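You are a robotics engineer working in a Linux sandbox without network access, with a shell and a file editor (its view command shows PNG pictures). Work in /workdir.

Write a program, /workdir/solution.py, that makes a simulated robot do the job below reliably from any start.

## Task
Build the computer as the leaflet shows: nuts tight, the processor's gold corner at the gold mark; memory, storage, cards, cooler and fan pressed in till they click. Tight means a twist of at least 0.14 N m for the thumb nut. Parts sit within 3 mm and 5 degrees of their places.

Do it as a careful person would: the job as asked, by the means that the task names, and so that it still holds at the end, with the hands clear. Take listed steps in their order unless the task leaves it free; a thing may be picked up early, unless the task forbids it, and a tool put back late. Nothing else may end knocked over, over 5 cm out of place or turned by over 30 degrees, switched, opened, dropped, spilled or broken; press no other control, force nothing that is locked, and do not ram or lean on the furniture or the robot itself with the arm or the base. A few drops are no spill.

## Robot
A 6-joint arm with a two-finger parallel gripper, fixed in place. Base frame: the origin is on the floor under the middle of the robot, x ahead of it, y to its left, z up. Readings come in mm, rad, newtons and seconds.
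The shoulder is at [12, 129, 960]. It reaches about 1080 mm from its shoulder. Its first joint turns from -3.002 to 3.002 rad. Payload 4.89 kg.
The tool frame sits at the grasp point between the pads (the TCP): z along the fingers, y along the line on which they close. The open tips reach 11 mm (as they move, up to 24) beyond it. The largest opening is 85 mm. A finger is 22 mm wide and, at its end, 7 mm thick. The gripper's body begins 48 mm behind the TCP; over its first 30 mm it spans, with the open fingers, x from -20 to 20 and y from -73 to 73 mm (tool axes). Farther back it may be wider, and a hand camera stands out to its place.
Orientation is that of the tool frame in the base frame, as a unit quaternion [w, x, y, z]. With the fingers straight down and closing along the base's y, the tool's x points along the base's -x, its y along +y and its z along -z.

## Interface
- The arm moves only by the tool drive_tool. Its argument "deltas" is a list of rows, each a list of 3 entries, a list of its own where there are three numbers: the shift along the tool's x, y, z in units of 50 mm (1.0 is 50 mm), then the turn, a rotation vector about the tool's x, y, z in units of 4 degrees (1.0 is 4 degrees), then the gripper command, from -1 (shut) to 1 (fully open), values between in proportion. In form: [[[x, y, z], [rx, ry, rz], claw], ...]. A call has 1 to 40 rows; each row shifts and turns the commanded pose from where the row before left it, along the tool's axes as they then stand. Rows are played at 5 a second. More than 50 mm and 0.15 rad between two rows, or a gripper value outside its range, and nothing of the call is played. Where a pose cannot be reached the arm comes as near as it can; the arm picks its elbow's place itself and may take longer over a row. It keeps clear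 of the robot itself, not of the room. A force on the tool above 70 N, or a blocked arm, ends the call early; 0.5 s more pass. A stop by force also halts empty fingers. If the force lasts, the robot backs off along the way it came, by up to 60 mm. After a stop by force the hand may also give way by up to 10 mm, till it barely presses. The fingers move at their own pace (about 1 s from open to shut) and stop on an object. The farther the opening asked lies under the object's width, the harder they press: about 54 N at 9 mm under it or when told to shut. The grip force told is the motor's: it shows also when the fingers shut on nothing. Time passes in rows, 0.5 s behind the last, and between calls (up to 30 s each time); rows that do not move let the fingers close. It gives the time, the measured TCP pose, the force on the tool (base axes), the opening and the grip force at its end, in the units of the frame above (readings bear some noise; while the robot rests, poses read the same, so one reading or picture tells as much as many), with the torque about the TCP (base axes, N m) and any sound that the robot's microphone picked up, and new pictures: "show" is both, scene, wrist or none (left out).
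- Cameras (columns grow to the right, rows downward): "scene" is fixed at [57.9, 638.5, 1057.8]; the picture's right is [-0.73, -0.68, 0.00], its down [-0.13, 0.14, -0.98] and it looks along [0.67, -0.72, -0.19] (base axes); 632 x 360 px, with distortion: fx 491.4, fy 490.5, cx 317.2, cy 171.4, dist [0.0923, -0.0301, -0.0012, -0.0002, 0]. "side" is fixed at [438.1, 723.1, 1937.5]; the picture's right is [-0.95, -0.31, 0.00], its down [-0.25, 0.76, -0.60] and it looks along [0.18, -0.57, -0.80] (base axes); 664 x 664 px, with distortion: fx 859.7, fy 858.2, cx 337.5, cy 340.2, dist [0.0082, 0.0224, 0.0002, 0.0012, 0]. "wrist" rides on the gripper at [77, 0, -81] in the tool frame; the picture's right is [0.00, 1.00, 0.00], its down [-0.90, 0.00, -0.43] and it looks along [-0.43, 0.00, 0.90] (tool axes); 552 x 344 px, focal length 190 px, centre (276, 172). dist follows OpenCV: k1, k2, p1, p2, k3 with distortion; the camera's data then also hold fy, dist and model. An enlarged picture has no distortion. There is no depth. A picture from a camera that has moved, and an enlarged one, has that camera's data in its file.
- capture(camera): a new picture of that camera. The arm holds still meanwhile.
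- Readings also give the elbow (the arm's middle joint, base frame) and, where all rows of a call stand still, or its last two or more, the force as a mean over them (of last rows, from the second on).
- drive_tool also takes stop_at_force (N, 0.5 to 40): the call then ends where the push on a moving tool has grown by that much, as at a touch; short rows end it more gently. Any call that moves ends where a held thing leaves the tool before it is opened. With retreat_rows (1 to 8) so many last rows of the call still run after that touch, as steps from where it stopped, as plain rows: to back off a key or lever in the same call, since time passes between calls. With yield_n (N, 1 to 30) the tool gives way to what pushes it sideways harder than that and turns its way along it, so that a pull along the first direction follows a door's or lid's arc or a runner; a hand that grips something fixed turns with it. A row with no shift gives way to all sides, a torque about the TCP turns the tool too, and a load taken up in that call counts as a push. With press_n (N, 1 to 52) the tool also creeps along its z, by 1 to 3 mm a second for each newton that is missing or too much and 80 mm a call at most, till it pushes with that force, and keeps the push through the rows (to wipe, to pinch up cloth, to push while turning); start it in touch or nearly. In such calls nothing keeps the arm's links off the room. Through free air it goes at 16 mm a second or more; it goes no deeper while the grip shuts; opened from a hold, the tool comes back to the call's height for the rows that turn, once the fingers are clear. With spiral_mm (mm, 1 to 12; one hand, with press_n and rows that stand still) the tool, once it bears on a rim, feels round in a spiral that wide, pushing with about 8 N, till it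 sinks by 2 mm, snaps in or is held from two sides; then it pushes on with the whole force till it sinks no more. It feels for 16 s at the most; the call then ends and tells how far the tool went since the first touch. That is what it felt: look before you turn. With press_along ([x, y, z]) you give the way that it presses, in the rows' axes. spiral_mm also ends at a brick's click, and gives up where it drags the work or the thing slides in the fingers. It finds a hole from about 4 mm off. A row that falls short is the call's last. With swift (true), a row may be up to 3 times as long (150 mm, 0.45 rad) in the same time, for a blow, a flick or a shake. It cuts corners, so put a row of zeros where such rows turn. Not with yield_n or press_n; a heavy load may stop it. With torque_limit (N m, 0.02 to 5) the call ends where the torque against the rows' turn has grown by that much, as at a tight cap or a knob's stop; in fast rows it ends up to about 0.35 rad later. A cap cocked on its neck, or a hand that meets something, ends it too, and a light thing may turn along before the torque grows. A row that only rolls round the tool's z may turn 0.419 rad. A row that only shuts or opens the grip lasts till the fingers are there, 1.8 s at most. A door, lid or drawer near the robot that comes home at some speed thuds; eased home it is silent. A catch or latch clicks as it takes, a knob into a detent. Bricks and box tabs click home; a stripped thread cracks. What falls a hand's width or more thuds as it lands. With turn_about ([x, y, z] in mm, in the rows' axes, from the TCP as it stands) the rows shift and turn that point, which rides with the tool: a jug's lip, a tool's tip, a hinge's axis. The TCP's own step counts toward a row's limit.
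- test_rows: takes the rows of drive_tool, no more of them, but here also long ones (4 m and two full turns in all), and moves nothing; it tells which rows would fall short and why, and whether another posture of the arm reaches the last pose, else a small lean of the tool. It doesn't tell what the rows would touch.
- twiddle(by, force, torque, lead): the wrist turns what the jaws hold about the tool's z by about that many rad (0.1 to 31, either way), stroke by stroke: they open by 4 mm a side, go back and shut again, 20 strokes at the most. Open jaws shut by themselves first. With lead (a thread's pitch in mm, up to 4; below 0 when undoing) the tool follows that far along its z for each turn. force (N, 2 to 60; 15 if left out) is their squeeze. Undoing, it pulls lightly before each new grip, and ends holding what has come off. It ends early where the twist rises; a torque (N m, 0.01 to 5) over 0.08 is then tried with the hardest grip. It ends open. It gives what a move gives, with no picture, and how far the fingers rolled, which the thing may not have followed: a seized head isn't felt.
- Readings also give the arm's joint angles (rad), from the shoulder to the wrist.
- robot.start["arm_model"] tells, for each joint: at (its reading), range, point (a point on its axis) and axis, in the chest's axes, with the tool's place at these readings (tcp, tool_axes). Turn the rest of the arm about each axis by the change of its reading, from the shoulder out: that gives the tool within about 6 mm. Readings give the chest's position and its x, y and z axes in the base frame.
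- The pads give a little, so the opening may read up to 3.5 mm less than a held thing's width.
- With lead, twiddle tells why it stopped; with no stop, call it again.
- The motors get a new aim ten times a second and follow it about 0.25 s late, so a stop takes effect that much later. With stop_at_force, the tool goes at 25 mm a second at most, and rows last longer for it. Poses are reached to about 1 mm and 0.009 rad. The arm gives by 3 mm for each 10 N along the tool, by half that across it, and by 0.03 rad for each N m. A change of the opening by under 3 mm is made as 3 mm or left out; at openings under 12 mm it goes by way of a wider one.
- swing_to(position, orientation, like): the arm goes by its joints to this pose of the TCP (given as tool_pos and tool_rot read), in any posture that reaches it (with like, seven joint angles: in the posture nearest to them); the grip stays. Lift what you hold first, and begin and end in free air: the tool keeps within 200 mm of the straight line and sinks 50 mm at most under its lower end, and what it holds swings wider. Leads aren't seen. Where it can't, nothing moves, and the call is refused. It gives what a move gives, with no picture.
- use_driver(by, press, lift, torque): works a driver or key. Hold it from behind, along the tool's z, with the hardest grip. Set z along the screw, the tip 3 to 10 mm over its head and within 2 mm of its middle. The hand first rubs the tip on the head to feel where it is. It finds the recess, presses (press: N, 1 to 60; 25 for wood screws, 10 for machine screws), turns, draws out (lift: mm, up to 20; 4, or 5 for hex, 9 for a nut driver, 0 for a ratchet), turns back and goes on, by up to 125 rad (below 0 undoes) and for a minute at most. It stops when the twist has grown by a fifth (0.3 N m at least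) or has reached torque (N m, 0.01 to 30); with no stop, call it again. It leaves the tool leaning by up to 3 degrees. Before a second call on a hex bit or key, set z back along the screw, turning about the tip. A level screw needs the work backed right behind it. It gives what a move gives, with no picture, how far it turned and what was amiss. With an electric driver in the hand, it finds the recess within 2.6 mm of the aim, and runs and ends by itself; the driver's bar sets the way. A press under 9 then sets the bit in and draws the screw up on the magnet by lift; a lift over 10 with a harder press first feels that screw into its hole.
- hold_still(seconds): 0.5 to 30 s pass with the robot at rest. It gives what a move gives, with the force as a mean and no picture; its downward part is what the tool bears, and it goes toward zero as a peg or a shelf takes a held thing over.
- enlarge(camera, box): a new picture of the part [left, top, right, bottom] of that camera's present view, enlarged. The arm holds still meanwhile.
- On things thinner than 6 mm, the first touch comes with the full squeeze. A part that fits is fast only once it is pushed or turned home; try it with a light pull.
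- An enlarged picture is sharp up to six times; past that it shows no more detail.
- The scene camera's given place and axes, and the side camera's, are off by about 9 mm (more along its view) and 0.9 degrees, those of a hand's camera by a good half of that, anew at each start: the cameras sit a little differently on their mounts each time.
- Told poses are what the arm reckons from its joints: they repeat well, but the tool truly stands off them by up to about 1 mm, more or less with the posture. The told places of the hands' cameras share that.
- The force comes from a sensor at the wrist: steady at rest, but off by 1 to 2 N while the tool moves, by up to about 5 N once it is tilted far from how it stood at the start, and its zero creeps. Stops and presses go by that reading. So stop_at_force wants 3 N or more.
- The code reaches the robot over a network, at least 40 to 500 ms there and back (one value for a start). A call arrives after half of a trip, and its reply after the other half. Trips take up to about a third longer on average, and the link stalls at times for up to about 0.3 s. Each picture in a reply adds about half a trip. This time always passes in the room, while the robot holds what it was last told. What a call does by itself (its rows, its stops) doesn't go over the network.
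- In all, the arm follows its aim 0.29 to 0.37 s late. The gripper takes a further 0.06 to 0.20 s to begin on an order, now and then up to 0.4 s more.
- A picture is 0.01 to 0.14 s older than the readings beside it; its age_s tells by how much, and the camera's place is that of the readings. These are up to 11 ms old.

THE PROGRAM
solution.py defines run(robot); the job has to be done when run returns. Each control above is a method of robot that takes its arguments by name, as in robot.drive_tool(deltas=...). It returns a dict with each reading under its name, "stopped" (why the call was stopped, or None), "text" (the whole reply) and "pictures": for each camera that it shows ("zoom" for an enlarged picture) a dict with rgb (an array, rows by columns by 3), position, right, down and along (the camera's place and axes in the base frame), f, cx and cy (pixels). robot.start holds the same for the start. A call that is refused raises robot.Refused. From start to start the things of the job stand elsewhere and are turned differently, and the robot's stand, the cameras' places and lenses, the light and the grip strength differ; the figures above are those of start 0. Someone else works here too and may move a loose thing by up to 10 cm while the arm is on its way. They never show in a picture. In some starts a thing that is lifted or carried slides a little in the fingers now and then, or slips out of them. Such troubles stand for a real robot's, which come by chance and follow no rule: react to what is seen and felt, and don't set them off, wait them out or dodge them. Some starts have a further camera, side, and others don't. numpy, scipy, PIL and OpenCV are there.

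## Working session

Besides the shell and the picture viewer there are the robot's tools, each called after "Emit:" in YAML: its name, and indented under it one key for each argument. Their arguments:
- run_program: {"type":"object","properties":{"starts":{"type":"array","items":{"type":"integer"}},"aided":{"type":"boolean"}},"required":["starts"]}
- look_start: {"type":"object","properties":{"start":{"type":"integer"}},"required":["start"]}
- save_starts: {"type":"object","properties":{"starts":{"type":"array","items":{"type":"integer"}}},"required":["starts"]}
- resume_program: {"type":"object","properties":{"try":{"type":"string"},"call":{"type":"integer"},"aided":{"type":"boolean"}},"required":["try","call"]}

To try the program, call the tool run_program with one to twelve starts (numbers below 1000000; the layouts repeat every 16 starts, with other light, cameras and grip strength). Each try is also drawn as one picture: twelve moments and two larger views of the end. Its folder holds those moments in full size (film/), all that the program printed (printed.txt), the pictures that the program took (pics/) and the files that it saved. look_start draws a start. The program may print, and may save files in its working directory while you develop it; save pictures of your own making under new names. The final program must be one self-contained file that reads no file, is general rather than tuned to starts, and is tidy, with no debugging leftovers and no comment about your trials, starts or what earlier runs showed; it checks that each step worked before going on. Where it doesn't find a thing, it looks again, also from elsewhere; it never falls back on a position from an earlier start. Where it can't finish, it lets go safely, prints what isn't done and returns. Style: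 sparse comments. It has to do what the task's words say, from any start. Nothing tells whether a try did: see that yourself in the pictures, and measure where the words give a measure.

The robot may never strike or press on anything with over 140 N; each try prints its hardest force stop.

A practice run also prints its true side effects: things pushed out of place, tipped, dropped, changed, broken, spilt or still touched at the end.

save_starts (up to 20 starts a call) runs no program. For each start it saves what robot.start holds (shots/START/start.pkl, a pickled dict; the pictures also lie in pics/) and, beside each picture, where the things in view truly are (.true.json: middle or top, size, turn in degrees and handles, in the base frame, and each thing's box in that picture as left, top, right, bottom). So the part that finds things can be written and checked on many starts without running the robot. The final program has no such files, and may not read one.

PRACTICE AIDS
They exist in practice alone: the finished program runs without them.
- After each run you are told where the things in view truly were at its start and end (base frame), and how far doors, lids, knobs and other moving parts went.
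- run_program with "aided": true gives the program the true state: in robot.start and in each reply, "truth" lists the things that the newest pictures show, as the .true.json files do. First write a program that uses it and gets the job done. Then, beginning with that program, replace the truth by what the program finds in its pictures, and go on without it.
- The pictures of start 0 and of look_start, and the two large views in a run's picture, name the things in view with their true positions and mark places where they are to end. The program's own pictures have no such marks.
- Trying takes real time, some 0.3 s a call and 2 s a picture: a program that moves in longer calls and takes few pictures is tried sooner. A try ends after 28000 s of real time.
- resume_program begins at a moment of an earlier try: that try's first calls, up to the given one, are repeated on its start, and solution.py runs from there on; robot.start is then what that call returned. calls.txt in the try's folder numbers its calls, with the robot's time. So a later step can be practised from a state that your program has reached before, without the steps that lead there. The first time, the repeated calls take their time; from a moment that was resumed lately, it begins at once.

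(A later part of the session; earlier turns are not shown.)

View /tmp/s.png

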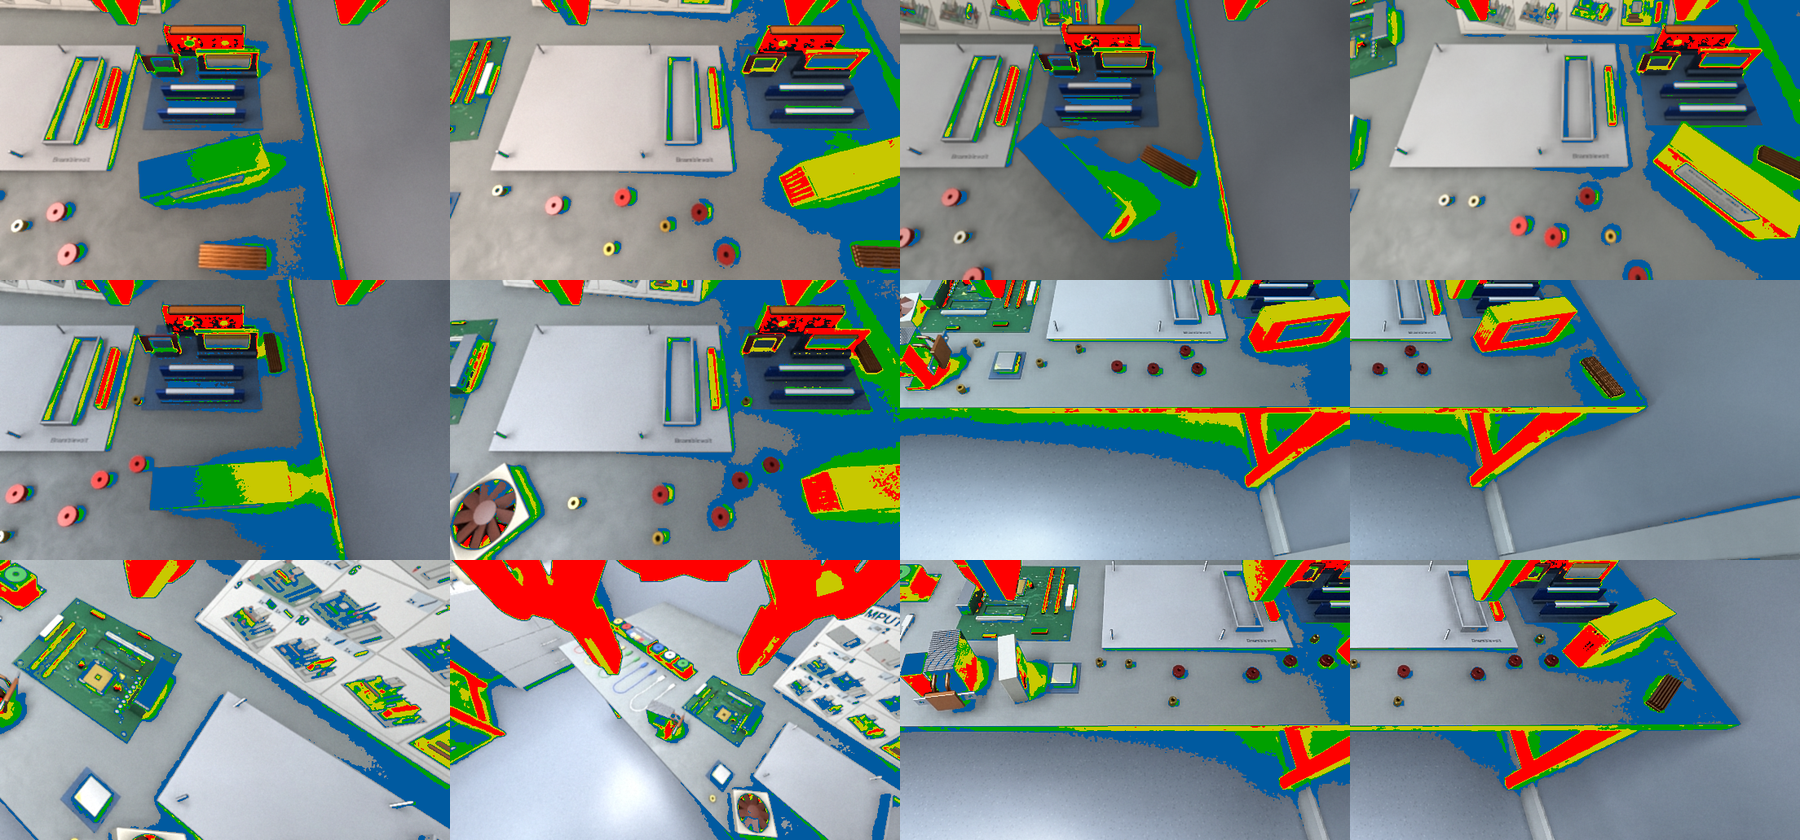

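```bash
cd /workdir; wc -l src/*.py exp/*.py; cat src/a_base.py src/b_vision.py
```

```text
   82 src/a_base.py
  352 src/b_vision.py
  152 src/c_parts.py
  195 src/d_arm.py
   89 src/e_bench.py
   16 src/z_dev.py
   22 exp/e1.py
   19 exp/e2.py
   20 exp/t1.py
  947 total
"""Builds the computer of the leaflet. Lengths are in mm, angles in rad, poses are 4x4 matrices."""
import functools

import cv2
import numpy as np
from scipy.spatial.transform import Rotation

X, Y, Z = np.eye(3)
DEG = np.pi / 180


class Failed(Exception):
    """A step that could not be done."""


def unit(v):
    return v / np.linalg.norm(v, axis=-1, keepdims=True)


def cross(a, b):
    return np.array([a[1] * b[2] - a[2] * b[1], a[2] * b[0] - a[0] * b[2], a[0] * b[1] - a[1] * b[0]])


def pose(p=(0, 0, 0), rotation=None):
    T = np.eye(4)
    T[:3, 3] = p
    if rotation is not None:
        T[:3, :3] = rotation
    return T


def shift(x=0.0, y=0.0, z=0.0):
    return pose((x, y, z))


def turn(axis, angle=1.0):
    return pose(rotation=Rotation.from_rotvec(np.asarray(axis, float) * angle).as_matrix())


def flat(x, y, z, yaw):
    return shift(x, y, z) @ turn(Z, yaw)


def inv(T):
    return pose(-T[:3, :3].T @ T[:3, 3], T[:3, :3].T)


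def apply(T, points):
    return np.asarray(points, float) @ T[:3, :3].T + T[:3, 3]


def nudge(six):
    return pose(six[:3], Rotation.from_rotvec(six[3:]).as_matrix())


def as_six(T):
    return np.r_[T[:3, 3], Rotation.from_matrix(T[:3, :3]).as_rotvec()]


def yaw_of(T):
    return np.arctan2(T[1, 0], T[0, 0])


def wrap(angle, period=2 * np.pi):
    return (angle + period / 2) % period - period / 2


def gap(A, B):
    """Distance and angle between two poses."""
    d = as_six(inv(A) @ B)
    return np.linalg.norm(d[:3]), np.linalg.norm(d[3:])


def raised(T, height):
    return shift(z=height) @ T


def blend(A, B, t):
    rotation = A[:3, :3] @ Rotation.from_rotvec(as_six(inv(A) @ B)[3:] * t).as_matrix()
    return pose(A[:3, 3] * (1 - t) + B[:3, 3] * t, rotation)


# ---------------------------------------------------------------- models and pictures

RED, BROWN, COPPER, GOLD, GREEN, BLUE, DARK, PALE = range(8)


class Shape:
    """Edge samples of a part, spots of known colour, and the boxes that make up its body."""

    def __init__(self, step=2.0):
        self.step = step
        self.points, self.tangents, self.bulge = np.zeros((0, 3)), np.zeros((0, 3)), np.zeros(0)
        self.low, self.high = np.zeros((0, 3)), np.zeros((0, 3))
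        self.spots, self.colours = np.zeros((0, 3)), np.zeros(0, int)

    def add(self, points, tangents, bulge=0.0):
        self.points = np.vstack([self.points, points])
        self.tangents = np.vstack([self.tangents, np.broadcast_to(tangents, points.shape)])
        self.bulge = np.r_[self.bulge, np.full(len(points), bulge)]
        return self

    def line(self, a, b, bulge=0.0):
        a, b = np.array(a, float), np.array(b, float)
        length = np.linalg.norm(b - a)
        if length > 2.5:
            t = np.linspace(1 / length, 1 - 1 / length, max(2, int(length / self.step)))
            self.add(a + t[:, None] * (b - a), (b - a) / length, bulge)
        return self

    def loop(self, corners):
        for a, b in zip(corners, corners[1:] + corners[:1]):
            self.line(a, b)
        return self

    def rect(self, x0, x1, y0, y1, z):
        return self.loop([(x0, y0, z), (x1, y0, z), (x1, y1, z), (x0, y1, z)])

    def circle(self, centre, radius, u=X, v=Y):
        a = np.linspace(0, 2 * np.pi, max(16, int(2 * np.pi * radius / self.step)), endpoint=False)[:, None]
        return self.add(centre + radius * (np.cos(a) * u + np.sin(a) * v), np.cos(a) * v - np.sin(a) * u)

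    def solid(self, x0, x1, y0, y1, z0, z1):
        self.low = np.vstack([self.low, (x0, y0, z0)])
        self.high = np.vstack([self.high, (x1, y1, z1)])
        return self

    def box(self, x0, x1, y0, y1, z0, z1, foot=True):
        self.rect(x0, x1, y0, y1, z1)
        if foot:
            self.rect(x0, x1, y0, y1, z0)
        for x in (x0, x1):
            for y in (y0, y1):
                self.line((x, y, z0), (x, y, z1))
        return self.solid(x0, x1, y0, y1, z0, z1)

    def walls(self, x, y, dx, dy, wall, z0, z1):
        """A rim around an opening that reaches dx and dy either way from (x, y)."""
        x0, x1, y0, y1 = x - dx - wall, x + dx + wall, y - dy - wall, y + dy + wall
        self.rect(x0, x1, y0, y1, z1).rect(x0, x1, y0, y1, z0).rect(x - dx, x + dx, y - dy, y + dy, z1)
        self.solid(x0, x - dx, y0, y1, z0, z1).solid(x + dx, x1, y0, y1, z0, z1)
        return self.solid(x0, x1, y0, y - dy, z0, z1).solid(x0, x1, y + dy, y1, z0, z1)

    def rod(self, x, y, z0, z1, radius):
        for bulge in (radius, -radius):
            self.line((x, y, z0), (x, y, z1), bulge)
        return self

    def drum(self, x, y, z0, z1, radius, foot=True):
        self.rod(x, y, z0, z1, radius).circle((x, y, z1), radius)
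        if foot:
            self.circle((x, y, z0), radius)
        for a in np.radians([15, 35, 55, 75]):
            dx, dy = radius * np.cos(a), radius * np.sin(a)
            self.solid(x - dx, x + dx, y - dy, y + dy, z0, z1)
        return self

    def paint(self, colour, xs, ys, zs):
        spots = np.stack(np.meshgrid(xs, ys, zs), -1).reshape(-1, 3)
        self.spots, self.colours = np.vstack([self.spots, spots]), np.r_[self.colours, np.full(len(spots), colour)]
        return self

    def include(self, other, offset):
        for name in ('points', 'low', 'high', 'spots'):
            setattr(self, name, np.vstack([getattr(self, name), getattr(other, name) + offset]))
        for name in ('tangents', 'bulge', 'colours'):
            setattr(self, name, np.concatenate([getattr(self, name), getattr(other, name)]))
        return self

    def corners(self, T):
        mix = np.array(list(np.ndindex(2, 2, 2)))[:, None]
        return apply(T, (self.low * mix + self.high * (1 - mix)).reshape(-1, 3))

    def boxes(self, T):
        """Rows of centre, three axes and half sizes, for the solids at this pose."""
        axes = np.broadcast_to(T[:3, :3].T, (len(self.low), 3, 3))
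        centres, halves = apply(T, (self.low + self.high) / 2), (self.high - self.low) / 2
        return np.concatenate([centres[:, None], axes, halves[:, None]], 1)

    def hides(self, eye, points, margin=-0.15):
        """Which of the points are out of sight from the eye, all in the shape's frame."""
        if not len(self.low) or not len(points):
            return np.zeros(len(points), bool)
        ray = (points - eye)[:, None, :]
        ray = np.where(np.abs(ray) < 1e-9, 1e-9, ray)
        a, b = (self.low - margin - eye) / ray, (self.high + margin - eye) / ray
        near, far = np.minimum(a, b).max(2), np.maximum(a, b).min(2)
        return ((near < far) & (near < 1) & (far > 0)).any(1)


class View:
    """A picture with its camera. The mount corrects the camera's told place, white its colour cast."""

    def __init__(self, picture, tool, width, mount, white):
        self.rgb = np.ascontiguousarray(picture['rgb'])
        self.f, self.centre = float(picture['f']), np.float32([picture['cx'], picture['cy']]) - 0.5
        axes = np.stack([picture[k] for k in ('right', 'down', 'along')], 1).astype(float)
        self.told = pose(picture['position'], Rotation.from_matrix(axes).as_matrix())
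        self.tool, self.width, self.mount, self.white = tool, width, mount, white
        self.size = np.array(self.rgb.shape[1::-1])
        self.blurred = {}

    @property
    def camera(self):
        return self.told @ self.mount

    def pixels(self, local):
        return self.f * local[..., :2] / np.maximum(local[..., 2:], 1) + self.centre

    def project(self, points):
        return self.pixels(apply(inv(self.camera), points))

    def on_level(self, uv, z):
        camera = self.camera
        uv = (np.asarray(uv, float) - self.centre) / self.f
        ray = np.concatenate([uv, np.ones(uv.shape[:-1] + (1,))], -1) @ camera[:3, :3].T
        return camera[:3, 3] + ray * (z - camera[2, 3]) / ray[..., 2:]

    def inside(self, uv, border=0):
        u, v, (right, bottom) = uv[..., 0], uv[..., 1], self.size - 1 - border
        return (u >= border) & (v >= border) & (u <= right) & (v <= bottom)

    def sample(self, uv, blur=0.7):
        """Colours at these pixels, on a scale that lifts the dark ones."""
        if blur not in self.blurred:
            self.blurred[blur] = cv2.GaussianBlur(16 * np.sqrt(self.rgb.astype(np.float32) + 8), (0, 0), blur)
        flat_uv = uv.reshape(-1, 2).astype(np.float32)
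        grid = np.zeros((-(-len(flat_uv) // 1024) * 1024, 2), np.float32)
        grid[:len(flat_uv)] = flat_uv
        colours = cv2.remap(self.blurred[blur], grid.reshape(-1, 1024, 2), None, cv2.INTER_LINEAR,
                            borderMode=cv2.BORDER_REPLICATE)
        return colours.reshape(-1, 3)[:len(flat_uv)].reshape(uv.shape[:-1] + (3,))

    def masks(self):
        rgb = cv2.GaussianBlur(self.rgb / (255 * self.white), (0, 0), 0.7).astype(np.float32)
        hue, rich, bright = cv2.split(cv2.cvtColor(rgb, cv2.COLOR_RGB2HSV))
        hue, usual = (hue + 30) % 360 - 30, np.percentile(bright, 65)
        rich = rich * (bright > 0.06)
        bands = [(-20, 6, 0.3), (2, 17, 0.3), (12, 35, 0.35), (33, 68, 0.22), (100, 175, 0.22), (190, 250, 0.28)]
        masks = [(hue > low) & (hue < high) & (rich > least) for low, high, least in bands]
        return np.array(masks + [(bright < 0.72 * usual) & (rich < 0.4), (bright > 0.95 * usual) & (rich < 0.25)])

    def coloured(self, uv, colours):
        u, v = np.moveaxis(np.clip(np.rint(uv), 0, self.size - 1).astype(int), -1, 0)
        return self.masks[colours, v, u] & self.inside(uv)

    def blobs(self, colour, level, least, most):
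        """Middles, on that level, of the patches of a colour whose area lies between least and most."""
        mask = self.masks[colour].astype(np.uint8)
        scale = (self.camera[2, 3] - level) / self.f
        kernel = np.ones((1 + 2 * int(np.sqrt(least) / scale / 8),) * 2, np.uint8)
        mask = cv2.morphologyEx(cv2.morphologyEx(mask, cv2.MORPH_CLOSE, kernel), cv2.MORPH_OPEN, kernel)
        found = []
        for contour in cv2.findContours(mask, cv2.RETR_LIST, cv2.CHAIN_APPROX_NONE)[0]:
            if len(contour) < 5 or cv2.contourArea(contour, True) > 0:
                continue
            rim = self.on_level(contour[:, 0], level)
            if np.all((rim - self.camera[:3, 3]) @ self.camera[:3, 2] > 0):
                middle, sides, _ = cv2.minAreaRect(rim[:, :2].astype(np.float32))
                if least < (sides[0] + scale) * (sides[1] + scale) < most:
                    found.append(np.r_[middle, level])
        return found

    def blocked(self, points, others=()):
        """Which points the hand or the other (shape, pose) pairs cover."""
        hidden = np.zeros(len(points), bool)
        for shape, T, margin in [(hand_shape(round(self.width)), self.tool, 0.3)] + [(s, T, -0.1) for s, T in others]:
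            back = inv(T)
            hidden |= shape.hides(apply(back, self.camera[:3, 3]), apply(back, points), margin)
        return hidden

    def outline(self, shape, T, others=()):
        """The shape's edge points and tangents that this view should show, in the shape's frame."""
        eye = apply(inv(T), self.camera[:3, 3])
        side = np.cross(shape.tangents, unit(shape.points - eye))
        slant = np.linalg.norm(side, axis=1)
        points = shape.points + shape.bulge[:, None] * side / np.maximum(slant, 1e-6)[:, None]
        local = apply(inv(self.camera) @ T, points)
        keep = np.flatnonzero(self.inside(self.pixels(local), 4) & (local[:, 2] > 20) & (slant > 0.25))
        keep = keep[~shape.hides(eye, points[keep])]
        keep = keep[~self.blocked(apply(T, points[keep]), others)]
        return points[keep], shape.tangents[keep]

    def spots(self, shape, T, others=()):
        """The shape's coloured spots that this view should show, and their colours."""
        local = apply(inv(self.camera) @ T, shape.spots)
        keep = self.inside(self.pixels(local), 2) & (local[:, 2] > 20)
        keep &= ~shape.hides(apply(inv(T), self.camera[:3, 3]), shape.spots)
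        keep &= ~self.blocked(apply(T, shape.spots), others)
        return shape.spots[keep], shape.colours[keep]

    def edges_near(self, T, points, tangents, reach):
        """Pixel, normal, mm per pixel, and offsets and strengths of the edges that cross each normal."""
        to_camera = inv(self.camera) @ T
        local = apply(to_camera, points)
        uv = self.pixels(local)
        along = unit(self.pixels(apply(to_camera, points + 0.2 * tangents)) - uv)
        normal = along[:, ::-1] * (1, -1)
        scale = local[:, 2] / self.f
        half = int(np.clip(reach / np.median(scale), 3, 60)) + 2
        steps = np.arange(-half, half + 1.0)
        spread = np.linspace(-1, 1, 5)[:, None] * np.clip(0.7 / np.median(scale), 1, 4)
        profile = self.sample(uv[:, None, None] + steps[:, None, None] * normal[:, None, None]
                              + spread * along[:, None, None]).mean(2)
        slope = np.linalg.norm(profile[:, 2:] - profile[:, :-2], axis=2) / 2
        a, b, c = slope[:, :-2], slope[:, 1:-1], slope[:, 2:]
        peak = (b > a) & (b >= c) & (b > 2.0)
        offset = steps[2:-2] + 0.5 * (a - c) / np.minimum(a - 2 * b + c, -1e-6)
        peak &= self.inside(uv[:, None] + offset[..., None] * normal[:, None], 1.5)
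        return uv, normal, scale, offset, np.where(peak, b, 0)


PLANAR = (50, 50, 1e-3, 1e-6, 1e-6, 1)
LEVEL = (50, 50, 2, 1e-6, 1e-6, 1)


class Fit:
    """A shape's pose, fitted to the edges in some views. Slack is how far each of its six coordinates may stray."""

    def __init__(self, shape, T, views, slack=PLANAR, others=(), frame=None):
        self.shape, self.T, self.views, self.others = shape, T, views, others
        self.frame = np.eye(4) if frame is None else frame
        self.start, self.slack = T, np.array(slack, float)
        self.seen, self.support, self.sigma = 0, 0.0, np.full(6, np.inf)

    def measure(self, reach):
        self.marks = []
        for view in self.views:
            points, tangents = view.outline(self.shape, self.T, self.others)
            if len(points):
                self.marks.append((view, points) + view.edges_near(self.T, points, tangents, reach))

    def equations(self, width):
        """Normal equations for the pose (first six) and the camera's mount (last six)."""
        H, g, seen, near = np.zeros((12, 12)), np.zeros(12), 0, 0.0
        for view, points, uv, normal, scale, offset, strength in self.marks:
            to_camera = inv(view.camera) @ self.T
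            local = apply(to_camera, points)
            miss = (offset - ((view.pixels(local) - uv) * normal).sum(1)[:, None]) * scale[:, None]
            spread = np.maximum(width, 0.7 * scale)[:, None]
            weight = strength / (strength + 6) * np.exp(-0.5 * (miss / spread) ** 2)
            rows = np.arange(len(points))
            best = weight.argmax(1)
            miss, weight = miss[rows, best], weight[rows, best]
            pull = np.c_[normal, -(normal * local[:, :2]).sum(1) / local[:, 2]]
            own = pull @ to_camera[:3, :3] @ self.frame[:3, :3]
            J = np.c_[own, np.cross(apply(inv(self.frame), points), own), -pull, -np.cross(local, pull)]
            trust = weight / np.maximum(0.5, 1.5 * scale) ** 2
            H += J.T @ (J * trust[:, None])
            g += J.T @ (miss * trust)
            seen += len(points)
            near += (np.minimum(1, weight / 0.3) * (np.abs(miss) < np.maximum(0.5, 1.2 * scale))).sum()
        self.seen, self.support = seen, near / max(seen, 1)
        strayed = as_six(inv(self.start @ self.frame) @ self.T @ self.frame)
        H[:6, :6] += np.diag(self.slack ** -2)
        g[:6] -= strayed / self.slack ** 2
        return H, g

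    def move(self, six):
        self.T = self.T @ self.frame @ nudge(six) @ inv(self.frame)

    def refine(self, widths=(1.0, 0.5, 0.3)):
        for width in widths:
            self.measure(3 * width + 0.5)
            for _ in range(6):
                H, g = self.equations(width)
                self.move(np.linalg.solve(H[:6, :6], g[:6]))
        self.sigma = np.sqrt(np.diag(np.linalg.inv(H[:6, :6])))
        return self

    def colour_match(self):
        hits = [view.coloured(view.project(apply(self.T, spots)), colours)
                for view in self.views for spots, colours in [view.spots(self.shape, self.T, self.others)]]
        return (np.concatenate(hits).sum() + 0.5) / (sum(map(len, hits)) + 1)

    def search(self, spans, grain):
        """Moves to the best pose on a grid that reaches spans either way in each of the six coordinates."""
        self.score = 0.0
        sights = [(view, *view.outline(self.shape, self.T, self.others), *view.spots(self.shape, self.T, self.others))
                  for view in self.views]
        sights = [s for s in sights if len(s[1]) > 3]
        if not sights:
            return self
        arm = np.sqrt(np.mean(apply(inv(self.frame), np.vstack([s[1] for s in sights])) ** 2) * 3)
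        axes = [np.linspace(-s, s, 2 * int(np.ceil(s * (arm if k > 2 else 1) / grain)) + 1)
                for k, s in enumerate(spans)]
        grid = np.stack(np.meshgrid(*axes, indexing='ij'), -1).reshape(-1, 6).astype(np.float32)
        turns = Rotation.from_rotvec(grid[:, 3:]).as_matrix().astype(np.float32)
        edges, colour = np.zeros((2, len(grid)))
        total, used, painted = sum(len(s[1]) for s in sights), 0, 0
        for view, points, tangents, spots, colours in sights:
            pick = np.linspace(0, len(points) - 1, min(len(points), 3 + 200 * len(points) // total)).astype(int)
            used, painted = used + len(pick), painted + len(spots)
            to_camera = (inv(view.camera) @ self.T @ self.frame).astype(np.float32)
            points, spots = (apply(inv(self.frame), p).astype(np.float32) for p in (points[pick], spots))
            tangents = (tangents[pick] @ self.frame[:3, :3]).astype(np.float32)
            blur = max(0.8, round(grain * view.f / np.median(apply(to_camera, points)[:, 2])) / 2)
            for i in range(0, len(grid), 500):
                R = (to_camera[:3, :3] @ turns[i:i + 500]).transpose(0, 2, 1)
                origin = (grid[i:i + 500, :3] @ to_camera[:3, :3].T + to_camera[:3, 3])[:, None]
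                local = points @ R + origin
                uv = view.pixels(local)
                along = view.pixels(local + tangents @ R) - uv
                normal = along[..., ::-1] * np.float32([blur, -blur]) / np.hypot(along[..., :1], along[..., 1:] + 1e-6)
                step = view.sample(uv + normal, blur) - view.sample(uv - normal, blur)
                step = np.sqrt(np.einsum('...k,...k', step, step))
                edges[i:i + 500] += (step / (step + 15) * view.inside(uv)).sum(1)
                colour[i:i + 500] += view.coloured(view.pixels(spots @ R + origin), colours).sum(1)
        score = edges / used + 0.4 * colour / (painted + 2)
        self.score = score.max()
        self.move(grid[score.argmax()].astype(float))
        return self


def calibrate(fit, mount):
    """Fits the pose and, in place, the mount that the views share. Each view first finds its edges alone."""
    alone = [Fit(fit.shape, fit.T, [view], (20, 20, 10, 0.02, 0.02, 0.03), fit.others) for view in fit.views]
    alone = [f.search((15, 15, 8, 0, 0, 0.015), 3).refine((2, 1, 0.5)) for f in alone]
    fit.marks = [mark for f in alone if f.support > 0.6 for mark in f.marks]
    slack = np.array([8, 8, 8, 0.02, 0.02, 0.02])
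    for width in (20, 5, 2, 1, 0.5, 0.3):
        if width < 2:
            fit.measure(3 * width + 0.5)
        for _ in range(6):
            H, g = fit.equations(width)
            H[6:, 6:] += np.diag(slack ** -2)
            g[6:] -= as_six(mount) / slack ** 2
            step = np.linalg.solve(H, g)
            fit.move(step[:6])
            mount[:] = mount @ nudge(step[6:])
    return fit
```

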